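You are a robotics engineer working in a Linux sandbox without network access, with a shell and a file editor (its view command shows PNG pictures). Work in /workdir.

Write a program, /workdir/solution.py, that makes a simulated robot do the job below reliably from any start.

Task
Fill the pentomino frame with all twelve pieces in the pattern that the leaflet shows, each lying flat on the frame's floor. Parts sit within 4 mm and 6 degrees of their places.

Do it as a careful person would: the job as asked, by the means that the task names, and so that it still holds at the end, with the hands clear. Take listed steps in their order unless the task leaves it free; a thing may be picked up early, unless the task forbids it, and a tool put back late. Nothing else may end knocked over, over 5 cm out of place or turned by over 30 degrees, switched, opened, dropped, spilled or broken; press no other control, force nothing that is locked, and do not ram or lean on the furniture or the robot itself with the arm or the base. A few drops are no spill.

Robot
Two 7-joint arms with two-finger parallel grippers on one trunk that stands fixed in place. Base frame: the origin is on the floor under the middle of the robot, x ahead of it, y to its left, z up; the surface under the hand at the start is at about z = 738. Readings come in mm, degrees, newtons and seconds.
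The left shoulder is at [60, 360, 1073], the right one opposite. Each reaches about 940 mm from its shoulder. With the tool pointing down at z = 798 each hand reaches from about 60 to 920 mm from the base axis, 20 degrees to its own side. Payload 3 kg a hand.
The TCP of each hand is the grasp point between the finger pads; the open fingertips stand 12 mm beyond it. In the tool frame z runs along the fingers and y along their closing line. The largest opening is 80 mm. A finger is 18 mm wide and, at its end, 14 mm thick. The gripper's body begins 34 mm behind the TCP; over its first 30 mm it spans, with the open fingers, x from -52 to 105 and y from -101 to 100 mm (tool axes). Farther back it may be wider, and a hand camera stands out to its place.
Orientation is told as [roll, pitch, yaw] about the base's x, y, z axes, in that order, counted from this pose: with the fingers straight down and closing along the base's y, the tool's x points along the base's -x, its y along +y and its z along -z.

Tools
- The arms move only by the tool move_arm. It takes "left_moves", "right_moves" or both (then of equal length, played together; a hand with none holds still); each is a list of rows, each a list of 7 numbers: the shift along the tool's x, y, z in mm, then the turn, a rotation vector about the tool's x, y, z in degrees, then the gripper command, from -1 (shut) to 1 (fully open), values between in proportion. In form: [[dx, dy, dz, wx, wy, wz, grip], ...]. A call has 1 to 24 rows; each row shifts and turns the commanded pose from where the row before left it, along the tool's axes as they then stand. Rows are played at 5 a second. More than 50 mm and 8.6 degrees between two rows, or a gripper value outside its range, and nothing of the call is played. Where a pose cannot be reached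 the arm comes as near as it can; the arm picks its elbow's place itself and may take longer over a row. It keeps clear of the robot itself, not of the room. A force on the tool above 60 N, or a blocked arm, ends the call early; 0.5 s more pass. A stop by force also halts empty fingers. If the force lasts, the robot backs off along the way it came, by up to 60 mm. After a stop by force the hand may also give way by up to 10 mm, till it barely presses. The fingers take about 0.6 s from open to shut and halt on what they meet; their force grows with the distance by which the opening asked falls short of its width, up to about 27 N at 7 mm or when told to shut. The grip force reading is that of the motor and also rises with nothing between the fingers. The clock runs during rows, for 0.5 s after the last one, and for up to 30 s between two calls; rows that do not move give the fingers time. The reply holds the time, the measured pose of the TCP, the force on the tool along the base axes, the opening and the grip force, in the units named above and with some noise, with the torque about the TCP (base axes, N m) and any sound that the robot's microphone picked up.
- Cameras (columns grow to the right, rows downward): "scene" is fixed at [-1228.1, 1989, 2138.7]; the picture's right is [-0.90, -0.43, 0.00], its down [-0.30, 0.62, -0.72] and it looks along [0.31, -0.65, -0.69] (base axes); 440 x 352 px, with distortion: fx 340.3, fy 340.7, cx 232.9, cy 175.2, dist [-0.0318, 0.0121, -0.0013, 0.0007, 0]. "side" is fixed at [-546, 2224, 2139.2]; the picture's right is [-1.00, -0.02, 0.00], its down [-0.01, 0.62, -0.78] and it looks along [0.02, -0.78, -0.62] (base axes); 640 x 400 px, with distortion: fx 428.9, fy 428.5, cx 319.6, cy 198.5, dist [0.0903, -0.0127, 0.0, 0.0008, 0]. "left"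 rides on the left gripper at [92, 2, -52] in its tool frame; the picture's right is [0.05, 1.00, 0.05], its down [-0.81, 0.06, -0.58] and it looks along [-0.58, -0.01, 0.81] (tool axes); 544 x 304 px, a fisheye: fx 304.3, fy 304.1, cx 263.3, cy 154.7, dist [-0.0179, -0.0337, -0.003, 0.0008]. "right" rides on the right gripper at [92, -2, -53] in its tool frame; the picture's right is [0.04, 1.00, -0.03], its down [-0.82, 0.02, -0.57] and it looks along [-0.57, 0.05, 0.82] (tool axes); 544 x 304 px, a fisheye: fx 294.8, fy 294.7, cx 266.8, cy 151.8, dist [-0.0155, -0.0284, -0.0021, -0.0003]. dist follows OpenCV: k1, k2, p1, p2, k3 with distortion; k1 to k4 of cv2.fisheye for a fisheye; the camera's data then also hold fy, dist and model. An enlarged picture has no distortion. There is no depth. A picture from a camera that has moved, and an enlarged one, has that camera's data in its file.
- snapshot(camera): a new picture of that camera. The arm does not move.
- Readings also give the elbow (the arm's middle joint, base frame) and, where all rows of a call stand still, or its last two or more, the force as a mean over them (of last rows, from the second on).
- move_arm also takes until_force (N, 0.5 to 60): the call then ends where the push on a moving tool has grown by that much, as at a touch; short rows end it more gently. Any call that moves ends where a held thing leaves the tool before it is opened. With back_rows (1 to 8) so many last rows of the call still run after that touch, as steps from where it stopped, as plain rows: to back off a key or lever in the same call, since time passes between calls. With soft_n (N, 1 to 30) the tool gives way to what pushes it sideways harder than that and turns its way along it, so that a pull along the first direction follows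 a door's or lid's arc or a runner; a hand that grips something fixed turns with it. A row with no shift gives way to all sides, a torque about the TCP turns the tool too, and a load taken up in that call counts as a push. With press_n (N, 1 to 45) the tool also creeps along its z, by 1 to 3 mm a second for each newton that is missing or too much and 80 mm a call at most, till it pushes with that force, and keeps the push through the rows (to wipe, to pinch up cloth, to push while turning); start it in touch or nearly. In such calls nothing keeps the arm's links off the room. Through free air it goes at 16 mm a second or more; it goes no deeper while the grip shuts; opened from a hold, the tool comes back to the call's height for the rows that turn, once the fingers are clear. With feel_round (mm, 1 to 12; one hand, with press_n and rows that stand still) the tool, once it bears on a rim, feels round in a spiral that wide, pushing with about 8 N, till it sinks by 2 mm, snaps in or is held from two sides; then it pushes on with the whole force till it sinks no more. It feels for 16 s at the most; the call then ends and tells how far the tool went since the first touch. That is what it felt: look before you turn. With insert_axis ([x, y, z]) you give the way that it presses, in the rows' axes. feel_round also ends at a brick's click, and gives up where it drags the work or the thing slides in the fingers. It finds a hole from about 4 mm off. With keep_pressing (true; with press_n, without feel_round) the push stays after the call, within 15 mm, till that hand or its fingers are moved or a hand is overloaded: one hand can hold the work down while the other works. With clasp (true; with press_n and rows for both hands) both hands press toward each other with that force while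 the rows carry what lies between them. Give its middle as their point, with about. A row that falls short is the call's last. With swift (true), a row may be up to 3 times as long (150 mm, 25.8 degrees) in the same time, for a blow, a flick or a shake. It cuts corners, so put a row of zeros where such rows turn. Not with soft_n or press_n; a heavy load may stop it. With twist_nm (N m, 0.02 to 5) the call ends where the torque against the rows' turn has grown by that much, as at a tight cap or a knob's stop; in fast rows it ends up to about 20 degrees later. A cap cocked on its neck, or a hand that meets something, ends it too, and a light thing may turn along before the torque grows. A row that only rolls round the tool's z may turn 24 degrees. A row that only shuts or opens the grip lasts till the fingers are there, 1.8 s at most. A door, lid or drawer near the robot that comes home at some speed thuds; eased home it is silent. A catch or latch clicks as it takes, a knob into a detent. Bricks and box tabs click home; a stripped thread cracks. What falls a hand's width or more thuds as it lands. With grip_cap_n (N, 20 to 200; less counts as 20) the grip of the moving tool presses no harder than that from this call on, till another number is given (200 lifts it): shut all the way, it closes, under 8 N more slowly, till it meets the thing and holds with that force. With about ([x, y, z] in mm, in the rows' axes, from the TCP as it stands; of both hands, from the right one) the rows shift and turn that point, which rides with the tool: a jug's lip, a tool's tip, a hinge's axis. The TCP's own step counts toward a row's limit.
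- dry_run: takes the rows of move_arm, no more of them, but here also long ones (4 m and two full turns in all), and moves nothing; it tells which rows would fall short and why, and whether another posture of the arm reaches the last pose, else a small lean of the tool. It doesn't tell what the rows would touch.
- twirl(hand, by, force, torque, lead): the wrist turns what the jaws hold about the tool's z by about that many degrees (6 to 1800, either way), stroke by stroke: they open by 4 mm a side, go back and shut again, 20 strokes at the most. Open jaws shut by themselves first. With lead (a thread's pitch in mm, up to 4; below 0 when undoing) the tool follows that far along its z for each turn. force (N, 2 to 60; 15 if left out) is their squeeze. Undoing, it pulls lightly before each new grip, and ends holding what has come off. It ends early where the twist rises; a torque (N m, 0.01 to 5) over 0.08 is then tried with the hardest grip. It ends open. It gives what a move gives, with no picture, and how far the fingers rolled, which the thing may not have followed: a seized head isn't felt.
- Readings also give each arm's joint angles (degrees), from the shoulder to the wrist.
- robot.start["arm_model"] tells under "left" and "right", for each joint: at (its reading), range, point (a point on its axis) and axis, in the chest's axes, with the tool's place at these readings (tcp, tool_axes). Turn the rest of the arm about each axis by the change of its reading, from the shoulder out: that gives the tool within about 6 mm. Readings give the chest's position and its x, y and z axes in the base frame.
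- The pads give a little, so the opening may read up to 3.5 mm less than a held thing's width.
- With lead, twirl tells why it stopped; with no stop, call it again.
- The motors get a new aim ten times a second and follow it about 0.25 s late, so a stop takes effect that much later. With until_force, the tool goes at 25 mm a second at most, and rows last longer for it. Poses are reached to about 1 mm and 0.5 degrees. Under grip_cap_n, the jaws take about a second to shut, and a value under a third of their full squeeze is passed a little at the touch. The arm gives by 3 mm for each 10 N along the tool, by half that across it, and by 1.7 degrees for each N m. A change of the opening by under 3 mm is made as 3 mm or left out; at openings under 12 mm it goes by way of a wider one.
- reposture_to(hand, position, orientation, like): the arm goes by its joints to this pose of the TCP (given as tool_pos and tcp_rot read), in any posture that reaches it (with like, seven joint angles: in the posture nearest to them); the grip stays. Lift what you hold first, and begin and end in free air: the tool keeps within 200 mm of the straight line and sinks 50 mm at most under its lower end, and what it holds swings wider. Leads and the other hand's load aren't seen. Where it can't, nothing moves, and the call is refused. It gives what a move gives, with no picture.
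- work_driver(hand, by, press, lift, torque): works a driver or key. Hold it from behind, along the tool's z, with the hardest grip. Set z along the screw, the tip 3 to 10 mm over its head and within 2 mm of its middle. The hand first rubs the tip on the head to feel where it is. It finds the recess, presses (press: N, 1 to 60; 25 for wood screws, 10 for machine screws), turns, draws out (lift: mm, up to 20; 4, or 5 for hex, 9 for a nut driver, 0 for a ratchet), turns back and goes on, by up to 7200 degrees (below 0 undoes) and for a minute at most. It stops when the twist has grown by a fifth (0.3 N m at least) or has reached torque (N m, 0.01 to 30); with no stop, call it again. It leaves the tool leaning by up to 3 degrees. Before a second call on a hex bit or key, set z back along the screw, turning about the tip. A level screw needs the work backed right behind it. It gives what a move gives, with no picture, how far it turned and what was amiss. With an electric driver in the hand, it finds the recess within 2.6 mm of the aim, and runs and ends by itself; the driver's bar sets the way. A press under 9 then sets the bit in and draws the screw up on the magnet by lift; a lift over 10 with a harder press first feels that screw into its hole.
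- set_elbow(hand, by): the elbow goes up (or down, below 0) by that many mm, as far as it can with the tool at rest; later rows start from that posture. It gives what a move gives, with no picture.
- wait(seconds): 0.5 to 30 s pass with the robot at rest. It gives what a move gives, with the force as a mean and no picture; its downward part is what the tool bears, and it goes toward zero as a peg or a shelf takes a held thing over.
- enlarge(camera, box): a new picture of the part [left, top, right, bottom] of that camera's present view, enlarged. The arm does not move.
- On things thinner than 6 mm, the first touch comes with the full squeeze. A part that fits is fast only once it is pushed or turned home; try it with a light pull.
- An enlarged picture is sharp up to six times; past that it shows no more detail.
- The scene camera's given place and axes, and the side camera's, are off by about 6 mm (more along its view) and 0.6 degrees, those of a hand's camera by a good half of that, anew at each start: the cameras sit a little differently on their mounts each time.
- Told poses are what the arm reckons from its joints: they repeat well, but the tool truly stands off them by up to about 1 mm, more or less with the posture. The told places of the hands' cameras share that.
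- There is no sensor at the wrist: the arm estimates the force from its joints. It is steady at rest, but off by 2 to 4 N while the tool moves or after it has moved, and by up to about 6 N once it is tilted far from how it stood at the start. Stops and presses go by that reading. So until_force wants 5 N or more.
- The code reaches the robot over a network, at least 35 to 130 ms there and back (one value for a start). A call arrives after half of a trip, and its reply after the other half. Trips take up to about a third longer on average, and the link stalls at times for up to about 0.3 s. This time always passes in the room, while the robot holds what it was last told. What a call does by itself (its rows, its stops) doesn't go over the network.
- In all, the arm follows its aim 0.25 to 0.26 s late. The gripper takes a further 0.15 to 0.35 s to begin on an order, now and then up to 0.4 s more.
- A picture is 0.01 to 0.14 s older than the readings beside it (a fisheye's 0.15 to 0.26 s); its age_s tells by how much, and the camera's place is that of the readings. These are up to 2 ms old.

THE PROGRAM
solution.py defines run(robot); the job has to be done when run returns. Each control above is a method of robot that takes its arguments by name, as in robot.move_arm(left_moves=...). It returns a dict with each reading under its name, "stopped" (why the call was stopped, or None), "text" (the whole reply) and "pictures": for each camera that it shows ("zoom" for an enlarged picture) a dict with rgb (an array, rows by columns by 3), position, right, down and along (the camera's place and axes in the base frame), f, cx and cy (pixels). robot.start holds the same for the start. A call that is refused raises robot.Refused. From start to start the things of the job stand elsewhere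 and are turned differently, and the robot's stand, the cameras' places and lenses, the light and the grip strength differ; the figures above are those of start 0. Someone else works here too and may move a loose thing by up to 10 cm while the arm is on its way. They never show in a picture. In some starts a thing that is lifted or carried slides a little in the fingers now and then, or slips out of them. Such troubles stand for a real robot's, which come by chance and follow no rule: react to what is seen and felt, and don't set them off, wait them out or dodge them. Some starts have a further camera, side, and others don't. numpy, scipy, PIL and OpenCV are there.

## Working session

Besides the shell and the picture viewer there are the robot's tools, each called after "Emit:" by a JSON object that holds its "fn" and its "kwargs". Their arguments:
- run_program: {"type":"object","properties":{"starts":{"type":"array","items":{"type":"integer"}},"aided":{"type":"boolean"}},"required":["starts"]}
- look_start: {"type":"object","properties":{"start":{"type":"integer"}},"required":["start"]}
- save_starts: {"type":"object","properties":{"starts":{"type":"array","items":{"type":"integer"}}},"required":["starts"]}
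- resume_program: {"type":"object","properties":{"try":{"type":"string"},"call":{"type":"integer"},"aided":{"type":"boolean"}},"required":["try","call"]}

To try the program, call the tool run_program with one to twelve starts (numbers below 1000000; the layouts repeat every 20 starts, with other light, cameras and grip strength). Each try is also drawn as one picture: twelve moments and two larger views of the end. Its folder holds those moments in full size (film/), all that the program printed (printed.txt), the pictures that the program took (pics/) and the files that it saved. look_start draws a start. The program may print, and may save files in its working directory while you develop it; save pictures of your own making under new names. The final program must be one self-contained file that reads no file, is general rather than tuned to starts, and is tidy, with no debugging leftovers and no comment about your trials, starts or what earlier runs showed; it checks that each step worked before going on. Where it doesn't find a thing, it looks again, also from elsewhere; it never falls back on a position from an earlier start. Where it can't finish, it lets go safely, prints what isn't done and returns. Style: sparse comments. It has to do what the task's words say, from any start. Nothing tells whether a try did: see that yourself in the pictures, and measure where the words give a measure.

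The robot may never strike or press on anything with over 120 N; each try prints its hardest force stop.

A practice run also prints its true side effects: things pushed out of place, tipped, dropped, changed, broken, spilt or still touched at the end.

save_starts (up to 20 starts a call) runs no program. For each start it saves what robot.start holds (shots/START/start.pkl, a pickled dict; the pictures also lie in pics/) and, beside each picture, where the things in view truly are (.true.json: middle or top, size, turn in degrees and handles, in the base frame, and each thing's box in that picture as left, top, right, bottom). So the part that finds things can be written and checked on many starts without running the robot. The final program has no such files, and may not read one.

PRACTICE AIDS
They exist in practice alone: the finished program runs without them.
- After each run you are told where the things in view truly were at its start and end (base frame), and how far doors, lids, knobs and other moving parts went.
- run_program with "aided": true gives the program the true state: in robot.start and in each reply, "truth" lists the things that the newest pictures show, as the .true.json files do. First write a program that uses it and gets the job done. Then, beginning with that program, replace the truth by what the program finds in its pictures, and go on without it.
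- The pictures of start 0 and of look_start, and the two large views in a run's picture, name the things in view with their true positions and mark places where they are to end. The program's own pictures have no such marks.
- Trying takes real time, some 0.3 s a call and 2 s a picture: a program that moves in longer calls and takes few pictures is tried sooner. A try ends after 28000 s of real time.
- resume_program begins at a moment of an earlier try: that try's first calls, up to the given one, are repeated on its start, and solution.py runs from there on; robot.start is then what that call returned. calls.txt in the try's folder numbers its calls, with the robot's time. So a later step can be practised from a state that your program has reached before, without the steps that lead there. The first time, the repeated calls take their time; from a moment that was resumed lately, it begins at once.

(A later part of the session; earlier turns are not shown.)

```bash
cd /workdir && cat src/i_scene.py
```

```text
TABLE_HEIGHT = 738.0
ROUGH_CELL = 19.3
LEVEL = (5, 5, 0.02, 0.01, 0.01, 10)
CLOSE = (5, 3, 2, 1.2, 0.8, 0.6)


class Scene:
    """What is known of the table, and the arm movements for looking at it."""

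    def __init__(self, robot):
        self.arms = [Arm(robot, "left"), Arm(robot, "right")]
        self.size = ROUGH_CELL
        self.frame = self.frame_body = self.leaflet = None
        self.pieces = []
        self.held = None

    def at(self, x, y, z=0.0):
        return apply(self.frame, [x, y, z])

    def ahead(self):
        return yaw_of(self.frame) + 90

    def nearer_first(self, point):
        return sorted(self.arms, key=lambda arm: np.linalg.norm(point - arm.shoulder))

    def sheet(self):
        back = (BOARD_MIDDLE[1] + BOARD_HALF[1]) * self.size + LEAFLET_SET_BACK
        return self.frame @ pose(turn([LEAFLET_SLOPE, 0, 0]), [0, back, -BOARD_HEIGHT * self.size])

    def occluders(self, but=None):
        return [(self.frame, self.frame_body.boxes)] + [
            (p.place, p.body.boxes) for p in self.pieces if p is not but and p.place is not None]

    def solids(self, but=None):
        table = -BOARD_HEIGHT * self.size
        low, high = (BOARD_MIDDLE - BOARD_HALF) * self.size, (BOARD_MIDDLE + BOARD_HALF) * self.size
        stops = (PLAN_IN_CELLS / 2 + 0.45) * self.size
        fixed = [[[-2000, -2000, table - 200], [2000, 2000, table]], [[*low, table], [*high, 0]],
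                 [[*-stops, 0], [*stops, 0.45 * self.size]]]
        left, right = self.leaflet or (-320, 320)
        return [(self.frame, np.array(fixed)), (self.sheet(), np.array([[[left, 0, -150], [right, 305, 7.0]]])),
                *self.occluders(but)]

    def overhang(self, tool, width):
        """How far the hand reaches low over the table beside the board, where other things stand."""
        points = apply(inverse(self.frame) @ tool, hand_points(width))
        beyond = np.abs(points[:, 0]) - BOARD_HALF[0] * self.size - 30
        return max(0.0, np.minimum(beyond, 100 - points[:, 2]).max())

    def park(self, arm):
        goal = pose(tool_rotation(0), arm.shoulder + [350, 30 * arm.side, -10])
        if np.linalg.norm(arm.tool[:3, 3] - goal[:3, 3]) > 10:
            arm.move(*self.route(arm, goal))

    def route(self, arm, goal):
        """Goals that lead up, over everything and down; the hand turns only well inside the board."""
        if self.frame is None:
            return [goal]
        points = hand_points(FULL_OPENING)
        if self.held and self.held[0] is arm:
            _, piece, in_hand = self.held
            points = np.vstack([points, apply(in_hand, piece.body.corners)])
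        tops = [apply(p.place, p.body.corners)[:, 2].max() for p in self.pieces if p.place is not None]
        top = max([self.frame[2, 3] + (FLOOR + 1) * self.size, *tops]) + 12
        height = top - min((points @ t[2, :3]).min() for t in [arm.aim, *arm.way(arm.aim, goal, 1e3)])
        legs = []
        for tool in (arm.aim, goal):
            raised = shifted(tool, UP * max(0.0, height - tool[2, 3]))
            inside = np.clip(apply(inverse(self.frame), raised[:3, 3]), [-320, -1e3, -1e3], [320, 150, 1e3])
            legs.append([raised, pose(tool[:3, :3], self.at(*inside))])
        direct = arm.way(legs[0][0], legs[1][0], 20)
        allowed = max(self.overhang(leg[0], arm.width) for leg in legs) + 1
        solids = self.solids()
        if all(clearance(apply(t, points), solids) > 4 and self.overhang(t, arm.width) < allowed
               and arm.spare(t)[0] > 4 for t in direct):
            goals = [legs[0][0], legs[1][0], goal]
        else:
            goals = [*legs[0], *legs[1][::-1], goal]
        return [b for a, b in zip([arm.aim, *goals], goals) if not np.allclose(a, b, atol=1e-3)]

    def travel(self, arm, goal, **options):
        for other in self.arms:
            if other is not arm:
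                self.park(other)
        arm.go(*self.route(arm, goal), **options)

    def face(self, arm, point, distance, yaws, pitches, above_middle=6):
        """Points a camera at a place, in the first of the postures that is free and in reach."""
        solids = self.solids() if self.frame is not None else []
        for pitch, yaw in itertools.product(pitches, yaws):
            tool = arm.facing(point, distance, yaw, pitch, above_middle)
            if arm.reaches(tool, 12) and clearance(apply(tool, hand_points(FULL_OPENING)), solids) > 10:
                arm.opening = FULL_OPENING
                self.travel(arm, tool, rest=2)
                return True
        return False

    def view(self, arm, points=None):
        view = arm.view(points)
        tone = board_tone(view, self.frame, self.size)
        view.board = arm.board = arm.board if tone is None else tone
        return view

    def search_frame(self):
        for x, y in ((620, -40), (620, 40), (620, -220), (620, 220), (500, -60), (740, 60)):
            point = np.array([x, y, TABLE_HEIGHT])
            arm = self.nearer_first(point)[0]
            if self.face(arm, point, 420, [0], (10, 0, -10), 10):
                fit = find_frame(arm.view(), TABLE_HEIGHT, self.size)
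                trace("frame", fit.support, fit.count, fit.place[:3, 3])  #DEV
                if fit.support > 0.8 and fit.count > 150:
                    self.frame, self.frame_body = levelled(fit.place, fit.place[2, 3]), frame_body(self.size)
                    return
        raise Setback("the frame was not found")

    def measure_frame(self):
        """Looks at the frame from several sides and touches its floor, with each hand."""
        size, body = self.size, self.frame_body
        sightings, touches = [], []
        for arm in self.nearer_first(self.frame[:3, 3])[::-1]:
            for yaw, pitches, distance in ((0, (20, 10, 0), 300), (75, (0, -10), 215),
                                           (-120, (0, -10), 215), (-10, (0, -10), 190)):
                yaws = self.ahead() + arm.side * yaw * np.array([1, 0.75, 0.5])
                if self.face(arm, self.at(0, 0, size), distance, yaws, pitches, 8):
                    view = self.view(arm)
                    fit = fit_frame(view, body, shifted(self.frame, (self.frame[:3, 3] - view.eye) * (size / self.size - 1)))
                    trace("calib", arm.hand, fit.support, fit.count)  #DEV
                    if fit.support > 0.8:
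                        sightings.append((arm.hand, view.told, inverse(view.camera) @ fit.place))
                        self.adopt(*calibrate(sightings, touches, size))
            if sum(hand == arm.hand for hand, _, _ in sightings) < 3:
                raise Setback("the frame could not be measured")
            floor = pose(tool_rotation(self.ahead()), self.at(0, 0, FLOOR * self.size + FINGERTIP))
            arm.opening = 20.0
            self.travel(arm, shifted(floor, 14 * UP), rest=1)
            arm.move(shifted(floor, -8 * UP), step=2, until_force=7)
            trace("touch", arm.tool[2, 3] - floor[2, 3])  #DEV
            if abs(arm.tool[2, 3] - floor[2, 3]) < 6.5:
                touches.append(arm.tool[2, 3] - FINGERTIP)
            arm.go(shifted(floor, 50 * UP))
        self.adopt(*calibrate(sightings, touches, size))
        trace("size", self.size, self.frame[:3, 3], yaw_of(self.frame), np.array(touches) - self.at(0, 0, FLOOR * self.size)[2])  #DEV

    def adopt(self, corrections, frame, size):
        self.frame, self.size, self.frame_body = frame, size, frame_body(size)
        for arm in self.arms:
            arm.correction = corrections.get(arm.hand, arm.correction)

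    def read_leaflet(self):
        sheet = self.sheet()
        middle = 0.0
        for attempt, (aside, distance) in enumerate(((0, 380), (0, 380), (0, 440), (110, 400), (-110, 400))):
            point = apply(sheet, [middle + aside, 145, 0])
            arm = self.nearer_first(self.frame[:3, 3])[attempt == 2]
            if not self.face(arm, point, distance, [self.ahead()], (-25, -32, -40), 6):
                continue
            whole = arm.view(apply(sheet, box_points([middle + aside - 290, 0, 0], [middle + aside + 290, 280, 0], 300)))
            plan = find_plan(whole, sheet)
            if plan is None:
                continue
            middle = apply(inverse(sheet), plan[:3, 3])[0] - 2 * PANEL[0]
            pattern = read_pattern(arm.view(apply(plan, 1.2 * plan_body().corners)), plan)
            panels = apply(plan, box_points([-4.3 * PANEL[0], 0, 0], [0, 2.2 * PANEL[1], 0], 40))
            trace("plan", apply(inverse(sheet), plan[:3, 3]), pattern is not None, whole.shows(panels).mean())  #DEV
            if pattern and (whole.shows(panels).all() or attempt > 1):
                self.leaflet = (middle - 225, middle + 225)
                self.pieces = [Piece(name, pattern[name], printed, self.size)
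                               for name, printed in read_steps(whole, plan, pattern).items()]
                trace("order", "".join(p.name for p in self.pieces))  #DEV
                return
        raise Setback("the leaflet could not be read")

    def resting(self, views, piece, fit):
        """Prefers a pose flat on the board, the table or the frame's floor where that fits as well."""
        place = piece.nearest_twin(fit.place, yawed(yaw_of(fit.place)))
        eye, others = views[0].eye, self.occluders(piece)
        if angle_between(place[:3, 2], UP) < 45:
            for level in (0, -BOARD_HEIGHT, FLOOR):
                height = self.frame[2, 3] + (level + 0.5) * self.size
                slide = (height - place[2, 3]) / (place[2, 3] - eye[2])
                if abs(slide) < 0.045:
                    guess = levelled(shifted(place, slide * (place[:3, 3] - eye)), height)
                    flat = fit_piece(views, piece, guess, CLOSE[1:], (5, 5, 0.15, 0.01, 0.01, 10), others)
                    low = apply(flat.place, piece.centres) - 0.5 * self.size * UP
                    if flat.support > fit.support - 0.04 and abs(clearance(low, self.solids(piece))) < 1.5:
                        return flat
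        return Fit(place, fit.support, fit.count)

    def charts_from_above(self, spots, yaw=0.0, distance=430):
        charts = []
        for x, y in spots:
            point = self.at(x, y, self.size)
            arm = self.nearer_first(point)[0]
            if self.face(arm, point, distance, [self.ahead() - arm.side * yaw], (10, 0, -10, -20), 10):
                half = distance * np.array([0.68, 0.64])
                charts.append(Chart(self.view(arm), pose(None, point), half[::-1], 2.5, self.seated_solids()))
        return charts

    def seated_solids(self):
        return [(p.place, p.body.boxes) for p in self.pieces if p.seat is not None]

    def find_on(self, charts, piece):
        if not charts:
            return False
        fit, view = find_piece(charts, piece, False, self.seated_solids())
        if fit.support < SURE:
            fit, view = max((fit, view), find_piece(charts, piece, True, self.seated_solids()),
                            key=lambda found: found[0].support)
        piece.place = self.resting([view], piece, fit).place if fit.support > LIKELY else None
        trace("found", piece.name, fit.support, told(self, piece, piece.place))  #DEV
        return piece.place is not None

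    def survey(self):
        """Finds every piece that is not yet seated, looking again from elsewhere for missing ones."""
        wanted = [p for p in self.pieces if p.seat is None]
        for piece in wanted:
            piece.place = None
        for spots, yaw, distance in (([(x, 10) for x in (-310, -100, 100, 310)], 0, 430),
                                     ([(x, y) for x in (-380, -130, 130, 380) for y in (-130, 140)], 30, 330)):
            charts = self.charts_from_above(spots, yaw, distance)
            wanted = [piece for piece in wanted if not self.find_on(charts, piece)]
            if not wanted:
                break

    def look_closely(self, arm, piece, yaw):
        """Measures a loose piece from near by. False if it is not where it was thought to be."""
        point = piece.place[:3, 3]
        outward = arm.easy_yaw(point) - arm.roll_middle
        if not any(self.face(arm, point, distance, (yaw, outward), (0, -12, -24), 3) for distance in (160, 210, 270)):
            return False
        view = self.view(arm, point + box_points([-62, -62, 0], [62, 62, 0], 200))
        others = self.occluders(piece)
        fit = fit_piece([view], piece, piece.place, CLOSE, others=others)
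        for faces in (piece.faces()[:1], piece.faces()):
            if fit.support < SURE:
                again = pose_near(view, piece, point + UP * self.size / 2, faces, others)
                fit = max(fit, fit_piece([view], piece, again.place, CLOSE, others=others), key=lambda f: f.support)
        fit = self.resting([view], piece, fit)
        trace("close", piece.name, arm.hand, fit.support, told(self, piece, fit.place))  #DEV
        if fit.support > LIKELY:
            piece.place = fit.place
        return fit.support > LIKELY

    def assembly(self):
        """The frame and the seated pieces as one body."""
        parts = [(np.eye(4), self.frame_body)] + [(p.seat, p.body) for p in self.pieces if p.seat is not None]
        boxes = [apply(t, b.boxes.mean(1))[:, None] + b.boxes - b.boxes.mean(1)[:, None] for t, b in parts]
        return Body(np.vstack(boxes), np.vstack([apply(t, b.points) for t, b in parts]),
                    np.vstack([b.first @ t[:3, :3].T for t, b in parts]),
                    np.vstack([b.second @ t[:3, :3].T for t, b in parts]),
                    np.vstack([np.full((len(b.points), 1), b.bevel) for _, b in parts]),
                    np.concatenate([b.trust for _, b in parts]))

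    def frame_views(self, arm, yaw=0.0, pitches=(15, 8, 0, -10)):
        """Pictures of both halves of the frame, with the cameras' poses corrected by its walls."""
        if not self.face(arm, self.at(0, 0, 1.4 * self.size), 205, [self.ahead() + yaw], pitches):
            raise Setback("the frame cannot be looked at")
        x, y = PLAN_IN_CELLS / 2 * self.size
        views = [self.view(arm, apply(self.frame, box_points([a, -y, self.size], [a + x, y, 1.6 * self.size], 300)))
                 for a in (-x, 0)]
        fit = fit_edges(views, self.frame_body, self.frame, (3, 2, 1, 0.7), (2, 2, 1, 0.1, 0.1, 1), self.seated_solids())
        if fit.support < 0.5:
            raise Setback("the frame is not where it was")
        for view in views:
            view.camera = self.frame @ inverse(fit.place) @ view.camera
        trace("reg", fit.support, offset(inverse(self.frame) @ fit.place))  #DEV
        return views

    def inspect(self, views):
        """Measures the pieces in the frame; those that are not seated count as loose again."""
        for piece in self.pieces:
            if piece.seat is None:
                continue
            others = self.occluders(piece)
            fit = max((fit_piece(views, piece, piece.place, reaches, LEVEL, others)
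                       for reaches in ((1.2, 0.8, 0.5), (3, 2, 1.2, 0.8, 0.5))), key=lambda f: f.support)
            seat = inverse(self.frame) @ fit.place
            off = inverse(piece.home) @ seat
            trace("  seat", piece.name, fit.support, offset(off)[[0, 1, 5]], quiet=np.abs(offset(inverse(piece.seat) @ seat)).max() < .15 and fit.support > .75)  #DEV
            piece.place, piece.seat = fit.place, seat
            if fit.support < 0.55 or np.linalg.norm(off[:2, 3]) > 2.5 or abs(yaw_of(off)) > 3:
                piece.seat = None
```

```bash
cd /workdir && cat src/j_job.py; cat dev/res.py dev/ed.py
```

```text
class Job(Scene):
    """Moves the pieces."""

    def opening_for(self, tool, grasp, solids):
        """The widest opening that fits between the neighbours, and the room that it leaves."""
        for extra in (16, 11, 7):
            opening = min(grasp.width + extra, FULL_OPENING)
            room = clearance(apply(tool, np.vstack([hand_points(opening), finger_points(grasp.width)])), solids)
            if room > 2:
                break
        return opening, room

    def pick_cost(self, arm, tool, grasp, solids):
        if lean_of(tool) > 66 or not arm.reaches(tool):
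            return np.inf
        opening, room = self.opening_for(tool, grasp, solids)
        if room < 2:
            return np.inf
        return (grasp.off_centre + 3 * max(0, 7 - room) + 2 * (grasp.width + 16 - opening)
                + 2 * self.overhang(tool, opening) + max(0, 25 - arm.spare(tool)[0]) + 0.3 * lean_of(tool))

    def direct_plan(self, piece, place):
        """The best (cost, arm, grasp) that takes a piece from place into the frame in one go."""
        solids, plans = self.solids(piece), []
        for grasp, arm in itertools.product(grasps_of(piece, place, PINCH_DEPTH), self.arms):
            ends = [self.frame @ piece.home @ twin @ grasp.on_piece for twin in piece.symmetries]
            spares = [arm.spare(end)[0] for end in ends if lean_of(end) < 1 and arm.reaches(end, 20)]
            if spares:
                cost = self.pick_cost(arm, place @ grasp.on_piece, grasp, solids) + 0.5 * max(0, 50 - max(spares))
                plans.append((cost, arm, grasp))
        return min((plan for plan in plans if plan[0] < 100), key=lambda plan: plan[0], default=None)

    def free_spots(self, piece):
        """Places on the board with room for a piece, those handy for both arms first."""
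        low, high = (BOARD_MIDDLE - BOARD_HALF + 2) * self.size, (BOARD_MIDDLE + BOARD_HALF - 3) * self.size
        spots = apply(self.frame, box_points([*low, self.size / 2], [*high, self.size / 2], 20))
        room = np.array([clearance(spot[None], self.occluders(piece), 70) for spot in spots])
        far = np.max([np.linalg.norm((spots - arm.shoulder)[:, :2], axis=1) for arm in self.arms], axis=0)
        return [spots[k] for k in np.argsort(np.maximum(far, 720) - 3 * room) if room[k] > 36]

    def stopovers(self, arm, piece, grasp, faces):
        """Poses on the board at which an arm can lay down a piece that it holds so."""
        solids, neighbours = self.solids(piece), self.occluders(piece)
        turns = [yawed(self.ahead() + yaw) @ face for face in faces for yaw in range(0, 360, 30)]
        turns.sort(key=lambda r: abs(wrapped(lean_and_yaw(pose(r) @ grasp.on_piece)[1] - self.ahead())))
        for spot, rotation in itertools.product(self.free_spots(piece), turns):
            place = pose(rotation, [*spot[:2], self.frame[2, 3] - (piece.body.corners @ rotation[2]).min()])
            tool = place @ grasp.on_piece
            corners = apply(place, piece.body.corners)
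            on_board = np.abs(apply(inverse(self.frame), corners)[:, :2] / self.size - BOARD_MIDDLE) < BOARD_HALF
            if (on_board.all() and arm.reaches(tool, 12) and clearance(corners, neighbours, 20) > 16
                    and clearance(apply(tool, hand_points(grasp.width + 12)), solids) > 2
                    and not self.overhang(tool, grasp.width)):
                yield place

    def next_faces(self, piece, grasp):
        """Rotations, proper side up, in which the piece can be laid down from this grasp."""
        faces = [twin[:3, :3] for twin in piece.symmetries]
        return [face for face in faces if lean_of(pose(face) @ grasp.on_piece) < 50][:1]

    def stopover_plan(self, piece):
        solids = self.solids(piece)
        grasps = grasps_of(piece, piece.place, FIRM_DEPTH, (0, -10, 10, -20, 20, -32, 32, -45, 45))
        plans = [(self.pick_cost(arm, piece.place @ grasp.on_piece, grasp, solids), arm, grasp)
                 for grasp in grasps for arm in self.arms]
        for cost, arm, grasp in sorted(plans, key=lambda plan: plan[0]):
            if np.isfinite(cost) and next(self.stopovers(arm, piece, grasp, self.next_faces(piece, grasp)), None) is not None:
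                return cost, arm, grasp
        return None

    def plan(self, piece):
        direct = self.direct_plan(piece, piece.place)
        _, arm, grasp = direct or self.stopover_plan(piece) or (0, self.nearer_first(piece.place[:3, 3])[0], None)
        return arm, grasp, direct is not None

    def pick(self, arm, piece, grasp):
        tool = piece.place @ grasp.on_piece
        arm.opening, _ = self.opening_for(tool, grasp, self.solids(piece))
        self.travel(arm, tool @ pose(None, [0, 0, -22]), rest=1)
        if abs(arm.width - arm.opening) > 2:
            arm.set_fingers(arm.opening)
        arm.go(tool, step=5, until_force=10)
        arm.set_fingers(0)
        trace("pick", piece.name, arm.hand, arm.width - grasp.width, offset(inverse(tool) @ arm.tool), "lean", lean_of(tool))  #DEV
        if not -4 < arm.width - grasp.width < 1.5:
            raise Setback("the fingers did not close on the piece")
        in_hand = inverse(grasp.on_piece)
        in_hand[[0, 2], 3] = (inverse(arm.tool) @ piece.place)[[0, 2], 3]
        self.held = (arm, piece, in_hand)
        piece.place = None
        arm.go(shifted(arm.aim, 25 * UP), step=13)

    def measure_held(self, view, grasp, others=()):
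        """Measures how the piece sits in the fingers, in which it may have slid or swung."""
        arm, piece, in_hand = self.held
        if abs(arm.width - grasp.width) > 4:
            raise Setback("the piece slipped out of the fingers")
        guess = view.tool @ in_hand

        def fitted(start, swing):
            freedom = np.r_[5, 5, 5, np.abs(in_hand[:3, :3].T).round() @ [0.15, swing, 0.6]]
            return fit_piece([view], piece, start, (3, 2, 1.2, 0.7, 0.5), freedom, others)

        fit, swung = fitted(guess, 0.12), fitted(guess, 10)
        if swung.support < SURE:
            for x, z, swing in itertools.product((0, -6, 6), (0, 4), (0, -10, 10, -22, 22)):
                slid = pose(None, [x, 0, z + 8]) @ pose(turn([0, swing, 0])) @ pose(None, [0, 0, -8])
                swung = max(swung, fitted(view.tool @ slid @ in_hand, 10), key=lambda f: f.support)
        if swung.support > fit.support + 0.05 or np.linalg.norm(turn_of(inverse(guess) @ swung.place)) > 2:
            fit = swung
        trace("held", fit.support, fit.count, offset(inverse(view.tool) @ fit.place @ inverse(in_hand)), "swing", offset(inverse(view.tool) @ swung.place @ inverse(in_hand))[4])  #DEV
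        if fit.support < 0.5:
            raise Setback("the piece is not seen in the fingers")
        self.held = (arm, piece, inverse(view.tool) @ fit.place)
        return self.held[2]

    def held_view(self):
        arm, piece, in_hand = self.held
        return self.view(arm, apply(arm.tool @ in_hand, 1.15 * piece.body.corners))

    def let_go(self, arm, extra):
        arm.set_fingers(arm.width + extra)
        if self.held:
            _, piece, in_hand = self.held
            piece.place, self.held = arm.tool @ in_hand, None
        arm.move(arm.aim @ pose(None, [0, 0, -24]), step=12)

    def lay_down(self, grasp):
        """Lays the held piece on the board, if possible where an arm can take it straight home."""
        arm, piece, in_hand = self.held
        grasp = Grasp(inverse(in_hand), grasp.width, 0)
        places = list(itertools.islice(self.stopovers(arm, piece, grasp, self.next_faces(piece, grasp)), 150))
        if not places:
            raise Setback("there is no room to lay the piece down")
        place = next((p for p in places if self.direct_plan(piece, p)), places[0])
        tool = place @ grasp.on_piece
        self.travel(arm, shifted(tool, 25 * UP), step=35)
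        arm.move(shifted(tool, -0.5 * UP), step=4, until_force=8)
        self.let_go(arm, 10)

    def insert(self, grasp):
        arm, piece, in_hand = self.held
        twin = max((s for s in piece.symmetries if lean_of(self.frame @ s @ grasp.on_piece) < 1),
                   key=lambda s: min(arm.spare(self.frame @ piece.home @ s @ grasp.on_piece)))
        in_hand = in_hand @ inverse(twin)
        self.held = (arm, piece, in_hand)
        walls = [(np.eye(4), self.frame_body.boxes[1:])]
        solids = walls + [(p.seat, p.body.boxes) for p in self.pieces if p.seat is not None]
        entry = roomiest(piece, solids, 0.03)
        room = side_gaps(piece, entry, solids).min()
        trace("entry", offset(inverse(piece.home) @ entry)[[0, 1, 5]], "room", room, "yaw", lean_and_yaw(self.frame @ inverse(in_hand))[1], "w", grasp.width)  #DEV
        frame, assembly, views = self.frame, self.assembly(), []

        def tool_for(seat, height):
            return shifted(frame @ seat, height * UP) @ inverse(in_hand)

        for height in (self.size + 55, self.size + 9):
            self.travel(arm, tool_for(entry, height), step=35, rest=2)
            views.append(self.view(arm))
            in_hand = self.measure_held(self.held_view(), grasp)
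            views[-1].carried = [(views[-1].tool @ in_hand, piece.body.boxes + [[-1.5], [1.5]])]
            fit = fit_edges(views, assembly, frame, (2, 1.2, 0.7, 0.5), (0.5, 0.5, 0.3, 0.03, 0.03, 0.2))
            trace("hover", fit.support, fit.count, offset(inverse(self.frame @ entry) @ fit.place @ entry))  #DEV
            if fit.support < 0.5:
                raise Setback("the frame does not look as it did")
            frame = fit.place
        depth = FINGERTIP - apply(in_hand, [*inverse(in_hand)[:2, 3], self.size / 2])[2]
        if lean_of(tool_for(entry, 0)) > 6 or depth > PINCH_DEPTH + 2:
            return self.lay_down(grasp)

        # The arm ignores very small steps, so each correction is a fresh approach from above.
        trim = np.eye(4)
        for attempt in range(8):
            arm.go(tool_for(entry @ trim, self.size + 6), tool_for(entry @ trim, self.size + 1.2), step=3)
            now = levelled(inverse(frame) @ arm.tool @ in_hand, entry[2, 3])
            gap = side_gaps(piece, now, solids).min()
            if gap > min(0.7, room - 0.2 - 0.03 * attempt):
                break
            off = inverse(now) @ entry
            trim = trim @ pose(yawed(0.7 * yaw_of(off)), 0.6 * off[:3, 3])
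        trace("approach", attempt, gap, offset(inverse(entry) @ now)[[0, 1, 5]], "depth", depth)  #DEV

        fingers = apply(tool_for(piece.home, 0), np.vstack([finger_points(grasp.width + e) for e in (0, 7)]))
        lowest = 0.4 if clearance(fingers, self.seated_solids()) > 1 else depth + 1.2
        stopped = arm.move(tool_for(entry @ trim, max(lowest, 5)), step=3, until_force=8)
        trace("down", stopped, offset(inverse(frame @ piece.home) @ arm.tool @ in_hand))  #DEV
        height = (inverse(frame @ entry) @ arm.tool @ in_hand)[2, 3]
        if height > (WALL_TOP - FLOOR) * self.size - 0.7:
            raise Setback("the piece did not go in")
        stopped = arm.move(tool_for(piece.home @ trim, lowest), step=1.5, rest=1, until_force=10)
        trace("home", stopped, offset(inverse(frame @ piece.home) @ arm.tool @ in_hand))  #DEV
        moved = inverse(in_hand) @ self.measure_held(self.held_view(), grasp, self.occluders())
        if np.linalg.norm(turn_of(moved)) > 6:
            raise Setback("the piece caught on an edge")
        self.let_go(arm, 6)
        piece.seat = levelled(inverse(frame) @ piece.place, piece.home[2, 3])
        piece.place = self.frame @ piece.seat
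        self.inspect(self.frame_views(arm))

    def advance(self, piece):
        """Takes a piece one step on: into the frame if possible, else to a better place."""
        if piece.place is None:
            self.survey()
            if piece.place is None:
                raise Setback("it was not found")
        arm, grasp, direct = self.plan(piece)
        yaw = lean_and_yaw(piece.place @ grasp.on_piece)[1] if grasp else self.ahead()
        if not self.look_closely(arm, piece, yaw):
            piece.place = None
            raise Setback("it is not where it was seen")
        arm, grasp, direct = self.plan(piece)
        if grasp is None:
            raise Setback("it cannot be gripped where it lies")
        self.pick(arm, piece, grasp)
        if direct:
            self.insert(grasp)
        else:
            self.lay_down(grasp)

    def recover(self):
        for arm in self.arms:
            if self.held and self.held[0] is arm and arm.width > 10:
                arm.move(shifted(arm.aim, 25 * UP), step=8)
                self.lay_down(Grasp(None, arm.width, 0))
            elif arm.opening == 0:
                self.held = None
                self.let_go(arm, 10)

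    def fill(self):
        tries = {piece: 0 for piece in self.pieces}
        while True:
            waiting = [p for p in self.pieces if p.seat is None and tries[p] < 4]
            if not waiting:
                break
            piece = waiting[0]
            tries[piece] += 1
            try:
                self.advance(piece)
            except Setback as setback:
                print(f"Piece {piece.name}: {setback}")
                self.recover()


def run(robot):
    job = Job(robot)
    job.search_frame()
    job.measure_frame()
    job.read_leaflet()
    job.survey()
    job.fill()
    for arm in job.arms:
        job.park(arm)
    print("Not seated:", [p.name for p in job.pieces if p.seat is None])
import sys,glob,re
for d in sorted(glob.glob('/workdir/runs/%s_*'%sys.argv[1])):
    L=open(d+'/log.txt').read().splitlines()
    print('==',d.split('/')[-1],L[-1])
    for l in L:
        if re.search(sys.argv[2] if len(sys.argv)>2 else '!!|CRASH|Error',l): print('  ',l[:190])
def sub(f,a,b):
    import glob
    f=glob.glob('/workdir/src/'+f+'*')[0]
    s=open(f).read(); assert s.count(a)==1,(f,s.count(a),a); open(f,'w').write(s.replace(a,b))
def between(f,a,b,new):
    import glob
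    f=glob.glob('/workdir/src/'+f+'*')[0]
    s=open(f).read(); i=s.index(a); j=s.index(b,i+1) if b else len(s); open(f,'w').write(s[:i]+new+s[j:])
```

```bash
cd /workdir && cut -c1-170 runs/008_start0/log.txt
```

```text
3 frame 0.96 217.00 [593.48 57.26 742.10]
5 calib right 0.99 228.00
7 calib right 0.99 258.25
10 calib right 0.95 228.00
12 calib right 0.97 222.25
14    > stopped in row 10 (right hand): the force on the tool changed by as much as was asked; the commanded pose now lies on the row's line, as far along as the tool got
14 touch 1.25
18 calib left 0.95 228.00
20 calib left 0.98 223.00
23 calib left 0.95 222.00
25 calib left 0.97 222.25
27    > stopped in row 10 (left hand): the force on the tool changed by as much as was asked; the commanded pose now lies on the row's line, as far along as the tool got
27 touch 0.12
28 size 19.14 [590.79 53.89 751.85] -83.93 [-0.04 0.06]
31 plan [167.83 46.71 -9.52] True 1.00
31 order LNUXFTZPVWIY
40 found L 0.93 (787 248 761) yaw 122 tilt 0
40 found N 0.95 (471 312 756) yaw -103 tilt 3
40 found U 0.95 (714 40 755) yaw -132 tilt 5
40 found X 0.88 (765 -307 744) yaw -40 tilt 9
40 found F 0.98 (794 -107 761) yaw 95 tilt 0
40 found T 0.98 (672 223 758) yaw 90 tilt 7
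40 found Z 0.97 (571 -214 761) yaw 16 tilt 0
40 found P 0.99 (545 330 750) yaw -33 tilt 10
40 found V 0.98 (687 -126 761) yaw 52 tilt 0
40 found W 0.99 (580 -365 752) yaw 27 tilt 15
40 found I 1.00 (750 171 761) yaw -128 tilt 0
40 found Y 1.00 (556 453 763) yaw -30 tilt 16
43 close L left 0.95 (787 246 761) yaw 121 tilt 2
43 !! Piece L: it cannot be gripped where it lies
45 close L left 0.97 (787 246 761) yaw 122 tilt 0
45 !! Piece L: it cannot be gripped where it lies
47 close L left 0.96 (787 246 761) yaw 122 tilt 0
47 !! Piece L: it cannot be gripped where it lies
49 close L left 0.96 (787 246 761) yaw 122 tilt 0
49 !! Piece L: it cannot be gripped where it lies
51 close N left 0.98 (472 310 761) yaw -104 tilt 0
55 pick N left -0.71 [0.26 0.15 0.13 0.10 -0.30 -0.13] lean 0.00
56 entry [0.90 0.00 0.02] room 1.76 yaw -83.93 w 37.71
59 held 0.53 45.75 [6.65 -0.21 -0.29 0.06 -21.44 -0.03] swing -21.44
59 hover 0.99 142.72 [-0.18 0.01 -0.03 0.00 0.00 0.01]
62 held 0.93 44.25 [-6.18 -0.25 2.22 -0.01 21.72 -0.09] swing 21.72
62 hover 0.99 231.57 [0.26 0.17 -0.19 0.00 0.00 -0.06]
63 approach 0 1.56 [-0.11 -0.47 -0.30] depth 6.62
64 down None [1.03 -0.20 5.42 -0.12 0.07 -0.28]
65 home None [0.71 -0.37 0.92 -0.12 0.07 -0.28]
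66 held 0.69 39.25 [0.18 -0.04 0.23 0.05 0.03 0.06] swing 0.48
71 reg 0.99 [-0.03 0.51 -0.00 -0.11 0.03 -0.04]
71   seat N 0.83 [0.25 0.03 0.30]
74 close U right 0.97 (711 38 761) yaw -130 tilt 0
78 pick U right -0.75 [-0.13 0.38 0.65 0.00 0.10 -0.01] lean 0.00
79 entry [2.50 -0.14 0.37] room 0.62 yaw 96.07 w 56.85
82 held 0.66 81.50 [-0.66 0.18 -0.07 0.03 0.05 -0.26] swing 0.26
82 hover 0.96 179.30 [0.52 1.13 -0.16 0.00 -0.01 -0.03]
85 held 0.71 81.50 [-0.04 -0.01 0.05 0.03 0.05 -0.00] swing 0.26
85 hover 0.89 301.50 [0.39 0.90 -0.30 0.00 -0.02 0.12]
86 approach 0 0.55 [-0.27 0.09 0.11] depth 6.66
87    > stopped in row 5 (right hand): the force on the tool changed by as much as was asked; the commanded pose now lies on the row's line, as far along as the tool got
87 down stopped in row 5 (right hand): the force on the tool changed by as much as was asked; the commanded pose now lies on the row's line, as far along as the tool got 
87 !! Piece U: the piece did not go in
96 close U left 0.92 (515 235 761) yaw -174 tilt 0
100 pick U left -0.75 [-0.63 0.63 -0.49 -0.00 -0.00 -0.16] lean 0.00
101 entry [2.50 -0.14 0.37] room 0.62 yaw -83.93 w 56.85
104 held 0.93 72.50 [-0.67 -0.49 -0.32 0.01 -0.00 -0.16] swing -0.07
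104 hover 0.96 172.48 [-0.40 0.53 0.26 -0.01 0.01 -0.10]
107 held 0.93 72.50 [-0.02 0.04 -0.00 0.04 0.02 0.02] swing 0.03
107 hover 0.92 351.30 [-0.42 0.70 0.26 -0.01 0.02 -0.05]
108 approach 0 0.43 [0.46 0.17 -0.25] depth 5.83
109 down None [3.13 -0.29 7.20 -0.04 0.10 0.12]
110 home None [0.94 -0.15 7.00 -0.04 0.10 0.12]
111 held 0.94 49.50 [0.48 -0.02 -0.14 -0.01 -0.08 -0.03] swing -0.36
116 reg 0.99 [-0.16 0.31 0.14 -0.10 0.01 -0.05]
116   seat N 0.81 [-0.01 0.67 0.23]
116   seat U 0.86 [0.78 0.53 -0.52]
119 close X right 0.97 (754 -308 761) yaw 48 tilt 0
123 pick X right -1.07 [0.28 0.03 -1.08 -0.00 0.10 0.17] lean 0.00
124 entry [2.73 0.59 0.20] room 0.57 yaw 96.07 w 18.57
127 held 0.65 25.25 [-1.06 0.05 0.01 0.01 -0.06 0.14] swing -0.06
127 hover 0.94 251.38 [0.30 0.13 -0.31 0.00 -0.01 0.50]
130 held 0.90 26.25 [0.18 0.13 -0.13 0.03 0.02 -0.87] swing 0.54
130 hover 0.91 390.23 [0.28 0.18 -0.26 0.00 -0.02 0.45]
131 approach 0 0.43 [0.18 -0.10 0.11] depth 5.07
132 down None [2.73 -0.09 5.42 0.24 -0.04 0.31]
133 home None [0.39 -0.06 0.16 -0.26 0.06 0.01]
134 held 0.90 23.25 [0.58 -0.13 -1.65 0.02 1.44 0.01] swing 1.44
139 reg 0.98 [0.18 0.09 -0.18 -0.08 0.01 0.05]
139   seat U 0.94 [0.72 -0.26 -0.65]
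139   seat X 0.97 [1.39 0.02 0.44]
141 close F right 0.98 (793 -107 762) yaw 95 tilt 0
145 pick F right -0.95 [0.19 0.08 0.18 0.10 0.10 -0.04] lean 0.00
146 entry [2.90 0.39 0.17] room 0.81 yaw -173.93 w 56.85
150 held 0.80 75.50 [-0.57 0.09 0.32 0.02 0.00 -0.02] swing 0.01
150 hover 0.96 318.73 [0.66 0.49 -0.12 0.01 0.00 -0.02]
153 held 0.81 75.50 [0.31 0.02 -0.25 0.02 0.03 0.05] swing 0.17
153 hover 0.96 551.88 [0.66 0.22 0.01 0.03 0.03 -0.01]
155 approach 1 0.74 [0.17 0.14 -0.06] depth 6.12
156 down None [2.74 0.58 7.33 -0.09 0.02 0.11]
157 home None [-0.68 0.22 7.24 -0.19 -0.08 0.11]
158 held 0.90 55.50 [0.03 0.02 0.01 0.01 -0.01 -0.04] swing -0.05
164 reg 0.99 [0.09 0.18 -0.27 -0.08 0.02 0.02]
164   seat U 0.92 [0.41 -0.25 -0.10]
164   seat X 0.97 [0.18 -0.08 0.33]
164   seat F 0.91 [-0.48 -0.24 0.28]
167 close T left 0.84 (671 222 761) yaw 87 tilt 0
171 pick T left -1.07 [-0.48 0.00 -0.60 -0.10 -0.10 -0.12] lean 0.00
172 entry [1.32 -0.44 -0.91] room 0.78 yaw -173.93 w 18.57
176 held 0.87 66.50 [0.37 -0.47 0.17 0.03 -2.39 -0.47] swing -2.39
176 hover 0.97 284.23 [-0.31 -0.14 0.09 0.01 0.00 -0.01]
179 held 0.77 66.50 [0.16 0.02 -0.04 0.01 -0.00 0.02] swing -0.01
179 hover 0.96 543.40 [-0.30 -0.34 0.07 0.05 0.00 -0.02]
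181 approach 1 0.70 [0.11 0.31 0.31] depth 5.32
182 down None [1.40 -0.54 7.06 -0.04 0.13 -0.60]
183 home None [0.13 0.35 7.39 0.16 -0.37 -0.12]
184 held 0.61 47.50 [0.23 -0.09 -0.11 0.01 -0.02 -0.07] swing -0.04
190 reg 0.98 [-0.10 0.24 0.09 -0.11 0.02 -0.04]
190   seat T 0.99 [0.25 0.71 -0.33]
193 close Z left 0.96 (569 -214 761) yaw 16 tilt 0
197 pick Z left -0.75 [0.40 0.04 0.23 0.10 0.10 0.02] lean 0.00
198 entry [2.09 -0.09 0.20] room 0.52 yaw -83.93 w 56.85
201 held 0.90 73.00 [-0.41 -0.56 -0.29 -0.13 -0.05 -0.32] swing -0.29
201 hover 0.92 412.07 [-0.18 0.10 0.30 -0.01 0.01 -0.03]
204 held 0.88 73.00 [-0.04 0.03 0.06 -0.07 -0.02 -0.10] swing -0.14
204 hover 0.93 777.70 [-0.15 -0.07 0.52 -0.03 0.04 -0.02]
205 approach 0 0.44 [0.47 -0.25 -0.03] depth 6.47
206 down None [2.16 -0.39 7.17 -0.27 -0.21 0.17]
207 home None [0.41 0.10 7.27 -0.27 -0.21 0.17]
208 held 0.63 41.00 [-0.02 0.06 0.06 0.01 -0.04 0.14] swing -0.26
213 reg 0.99 [-0.02 0.36 0.13 -0.12 0.01 -0.03]
213   seat U 0.98 [0.23 -0.26 0.14]
213   seat X 0.85 [-0.25 0.02 -0.20]
213   seat F 0.97 [-0.41 0.21 0.28]
213   seat Z 0.83 [0.98 -0.29 -1.05]
215 close P left 0.98 (542 331 761) yaw -33 tilt 0
219 pick P left -0.61 [-0.26 0.16 -0.17 0.20 -0.10 0.26] lean 0.00
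220 entry [1.47 -1.02 -0.02] room 1.70 yaw -83.93 w 37.71
223 held 0.83 52.00 [-0.34 -0.51 -0.13 -0.11 0.06 -0.24] swing 0.18
223 hover 0.98 289.55 [0.05 -0.57 -0.24 0.01 0.01 -0.04]
226 held 0.82 53.00 [-0.26 -0.03 0.12 -0.06 -0.07 -0.11] swing -0.33
226 hover 0.97 503.38 [0.13 -0.63 -0.02 0.03 0.01 -0.05]
227 approach 0 0.86 [-0.02 0.88 0.35] depth 5.84
228 down None [1.34 -0.23 4.17 0.24 -0.02 0.33]
229 home None [-0.16 0.40 0.38 -0.16 0.18 -0.07]
230 held 0.88 24.25 [0.75 0.04 -0.42 -0.02 0.00 0.09] swing -0.01
235 reg 0.99 [-0.16 0.35 -0.07 -0.08 0.02 -0.04]
235   seat T 0.96 [-0.47 0.70 -0.04]
235   seat P 0.95 [-0.90 0.71 -0.16]
237 close V left 0.95 (688 -127 761) yaw 53 tilt 0
242 pick V right -0.95 [0.17 -0.43 -0.61 0.00 0.10 0.01] lean 0.00
243 entry [1.62 -0.45 -0.09] room 1.49 yaw -173.93 w 56.85
247 held 0.87 73.50 [-0.52 0.07 -0.07 -0.03 0.01 -0.30] swing 0.02
247 hover 0.93 463.05 [0.24 -0.40 -0.37 0.02 -0.01 -0.10]
250 held 0.76 73.50 [-0.01 -0.06 -0.06 0.03 0.04 -0.07] swing 0.12
250 hover 0.95 767.53 [0.16 -0.36 -0.38 0.05 -0.02 -0.07]
251 approach 0 1.22 [-0.38 -0.11 -0.15] depth 5.54
252 down None [1.23 -0.57 5.90 0.20 0.03 -0.23]
253 home None [0.08 -0.04 5.90 0.20 0.03 -0.23]
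254 held 0.83 49.50 [0.69 0.10 -0.29 0.03 0.00 0.13] swing 0.00
260 reg 0.99 [0.01 -0.05 -0.28 -0.09 0.02 0.06]
260   seat Z 0.85 [0.91 -0.32 -1.18]
260   seat P 0.97 [-0.76 0.89 0.23]
260   seat V 0.94 [1.47 0.79 0.86]
262 close W right 0.97 (580 -364 757) yaw 27 tilt 17
267 pick W right -0.51 [-0.51 -0.25 0.65 -0.02 -0.12 0.21] lean 29.85
276 close W left 0.99 (558 -161 761) yaw -84 tilt 0
280 pick W left -0.71 [-0.91 -0.19 -0.38 0.20 -0.20 -0.02] lean 0.00
281 entry [1.32 -0.63 -0.47] room 0.25 yaw -173.93 w 37.71
284 held 0.92 67.00 [-0.57 -0.40 -0.30 -0.01 0.05 0.20] swing 0.31
284 hover 0.93 551.73 [-0.60 0.10 -0.02 0.02 -0.00 0.00]
287 held 0.92 66.00 [0.02 -0.04 -0.01 -0.02 0.03 -0.11] swing 0.17
287 hover 0.94 915.12 [-0.64 -0.04 0.16 0.07 -0.02 -0.04]
291 approach 3 0.22 [-0.15 0.02 -0.14] depth 5.98
292    > stopped in row 4 (left hand): the force on the tool changed by as much as was asked; the commanded pose now lies on the row's line, as far along as the tool got
292 down stopped in row 4 (left hand): the force on the tool changed by as much as was asked; the commanded pose now lies on the row's line, as far along as the tool got 
292 !! Piece W: the piece did not go in
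300 close W left 0.96 (563 -153 761) yaw 96 tilt 0
304 pick W left -0.71 [-0.24 0.14 -0.18 -0.20 -0.10 0.01] lean 0.00
305 entry [1.32 -0.63 -0.47] room 0.25 yaw -173.93 w 37.71
309 held 0.91 67.00 [-0.22 -0.43 -0.41 0.07 -0.00 -0.21] swing 0.13
309 hover 0.88 550.25 [-0.48 -0.39 -0.01 0.03 0.01 0.02]
312 held 0.86 67.00 [-0.01 -0.02 -0.01 0.04 0.01 -0.06] swing 0.11
312 hover 0.89 913.15 [-0.50 -0.31 0.02 0.08 0.00 0.03]
314 approach 1 0.15 [0.36 0.25 0.05] depth 6.23
315 down None [1.75 -0.61 7.04 0.03 0.01 -0.43]
316 home None [0.15 0.11 6.74 0.03 0.02 0.17]
317 held 0.94 41.00 [0.50 -0.03 -0.21 -0.05 -0.00 0.27] swing -0.01
323 reg 0.99 [0.36 0.44 -0.09 -0.12 0.01 -0.02]
323   seat Z 0.73 [0.47 0.16 0.37]
323   seat P 0.98 [-0.58 0.80 0.37]
323   seat V 0.92 [2.24 1.38 0.25]
323   seat W 0.78 [-0.20 0.78 0.27]
326 close V left 0.99 (587 4 773) yaw -84 tilt 0
330 pick V left -1.07 [-0.41 0.29 -0.28 -0.20 0.20 0.21] lean 0.00
331 entry [1.88 0.70 -0.08] room 0.44 yaw -173.93 w 18.57
334 held 0.64 77.50 [-0.26 -0.41 -0.39 0.04 -0.07 -0.89] swing -0.29
334 hover 0.94 284.58 [-0.91 -0.27 -0.02 0.01 -0.01 -0.01]
337 held 0.64 77.50 [0.12 0.08 -0.17 0.07 -0.00 0.12] swing -0.01
337 hover 0.92 514.55 [-0.89 -0.29 0.02 0.04 -0.03 -0.01]
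340 approach 2 0.38 [-0.03 0.05 -0.01] depth 6.21
341 down None [1.86 0.91 5.36 -0.12 -0.05 -0.09]
342 home None [-0.13 -0.76 0.22 -0.02 -0.05 -0.09]
343 held 0.69 49.50 [0.20 -0.07 -0.30 -0.02 -0.05 0.16] swing -0.15
349 reg 0.98 [0.61 -0.05 0.04 0.01 0.02 0.03]
349   seat T 0.96 [-0.47 0.92 0.02]
349   seat Z 0.63 [0.35 0.35 0.59]
349   seat P 0.93 [-1.03 0.97 -0.29]
349   seat V 0.94 [0.10 -0.12 -0.44]
349   seat W 0.80 [-0.21 0.44 -0.18]
351 close I left 0.98 (752 170 761) yaw -128 tilt 0
355 pick I left -1.07 [0.27 0.13 -0.10 0.10 -0.20 0.07] lean 0.00
356 entry [0.13 -0.39 0.07] room 0.44 yaw 6.07 w 18.57
359 held 0.99 43.50 [-0.15 -0.50 -0.14 0.01 -0.01 -0.15] swing -0.17
359 hover 0.92 409.52 [-0.61 -0.11 0.02 -0.02 -0.00 0.06]
362 held 0.99 43.50 [-0.14 0.05 0.27 0.01 0.00 -0.14] swing 0.03
362 hover 0.93 692.95 [-0.44 -0.21 0.23 -0.04 -0.01 0.06]
364 approach 1 0.22 [0.46 0.39 -0.01] depth 5.77
365 down None [-0.03 0.17 6.86 -0.05 0.09 0.06]
366 home None [0.06 0.06 7.06 -0.05 0.09 0.06]
367 held 0.97 43.50 [0.28 0.14 -0.54 -0.02 0.00 -0.02] swing -0.21
372 reg 0.98 [0.11 0.28 0.05 -0.09 -0.02 0.02]
372   seat Z 0.65 [0.40 0.22 0.38]
372   seat P 0.98 [-0.80 0.86 -0.32]
372   seat V 0.90 [-0.05 -0.18 -0.24]
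372   seat I 0.99 [-0.18 -1.17 0.18]
374 close Y left 0.97 (556 450 762) yaw -29 tilt 0
378 pick Y left -0.91 [-0.14 -0.09 -0.62 -0.20 0.10 -0.21] lean 0.00
379 entry [-0.55 -0.26 -0.57] room -0.00 yaw -83.93 w 37.71
382 held 0.79 46.50 [-0.45 -0.44 -0.27 0.05 -0.00 -0.07] swing -0.02
382 hover 0.93 459.10 [-0.79 -0.27 -0.11 -0.01 0.01 -0.01]
385 held 0.87 47.75 [0.10 0.07 -0.11 0.05 -0.00 -0.07] swing -0.15
385 hover 0.90 804.15 [-0.63 -0.29 0.35 -0.02 0.01 -0.01]
387 approach 1 0.00 [0.02 -0.21 0.15] depth 5.79
388 down None [0.02 -1.03 7.38 -0.08 -0.12 -0.42]
389 home None [0.06 -0.88 7.37 -0.08 -0.02 0.08]
390 held 0.87 28.75 [0.23 0.00 -0.20 0.00 -0.01 0.11] swing -0.06
395 reg 0.98 [0.18 0.30 0.01 -0.10 0.01 -0.08]
395   seat X 0.92 [-0.41 0.15 -0.04]
395   seat Z 0.71 [0.14 0.22 0.34]
395   seat W 0.74 [-0.14 0.49 0.78]
395   seat I 0.91 [-0.04 -0.41 0.13]
395   seat Y 1.00 [-0.30 0.23 -0.26]
396 !! Not seated: ['L']
396 end: real 539.34 cpu 34.30 sim 556.00
```

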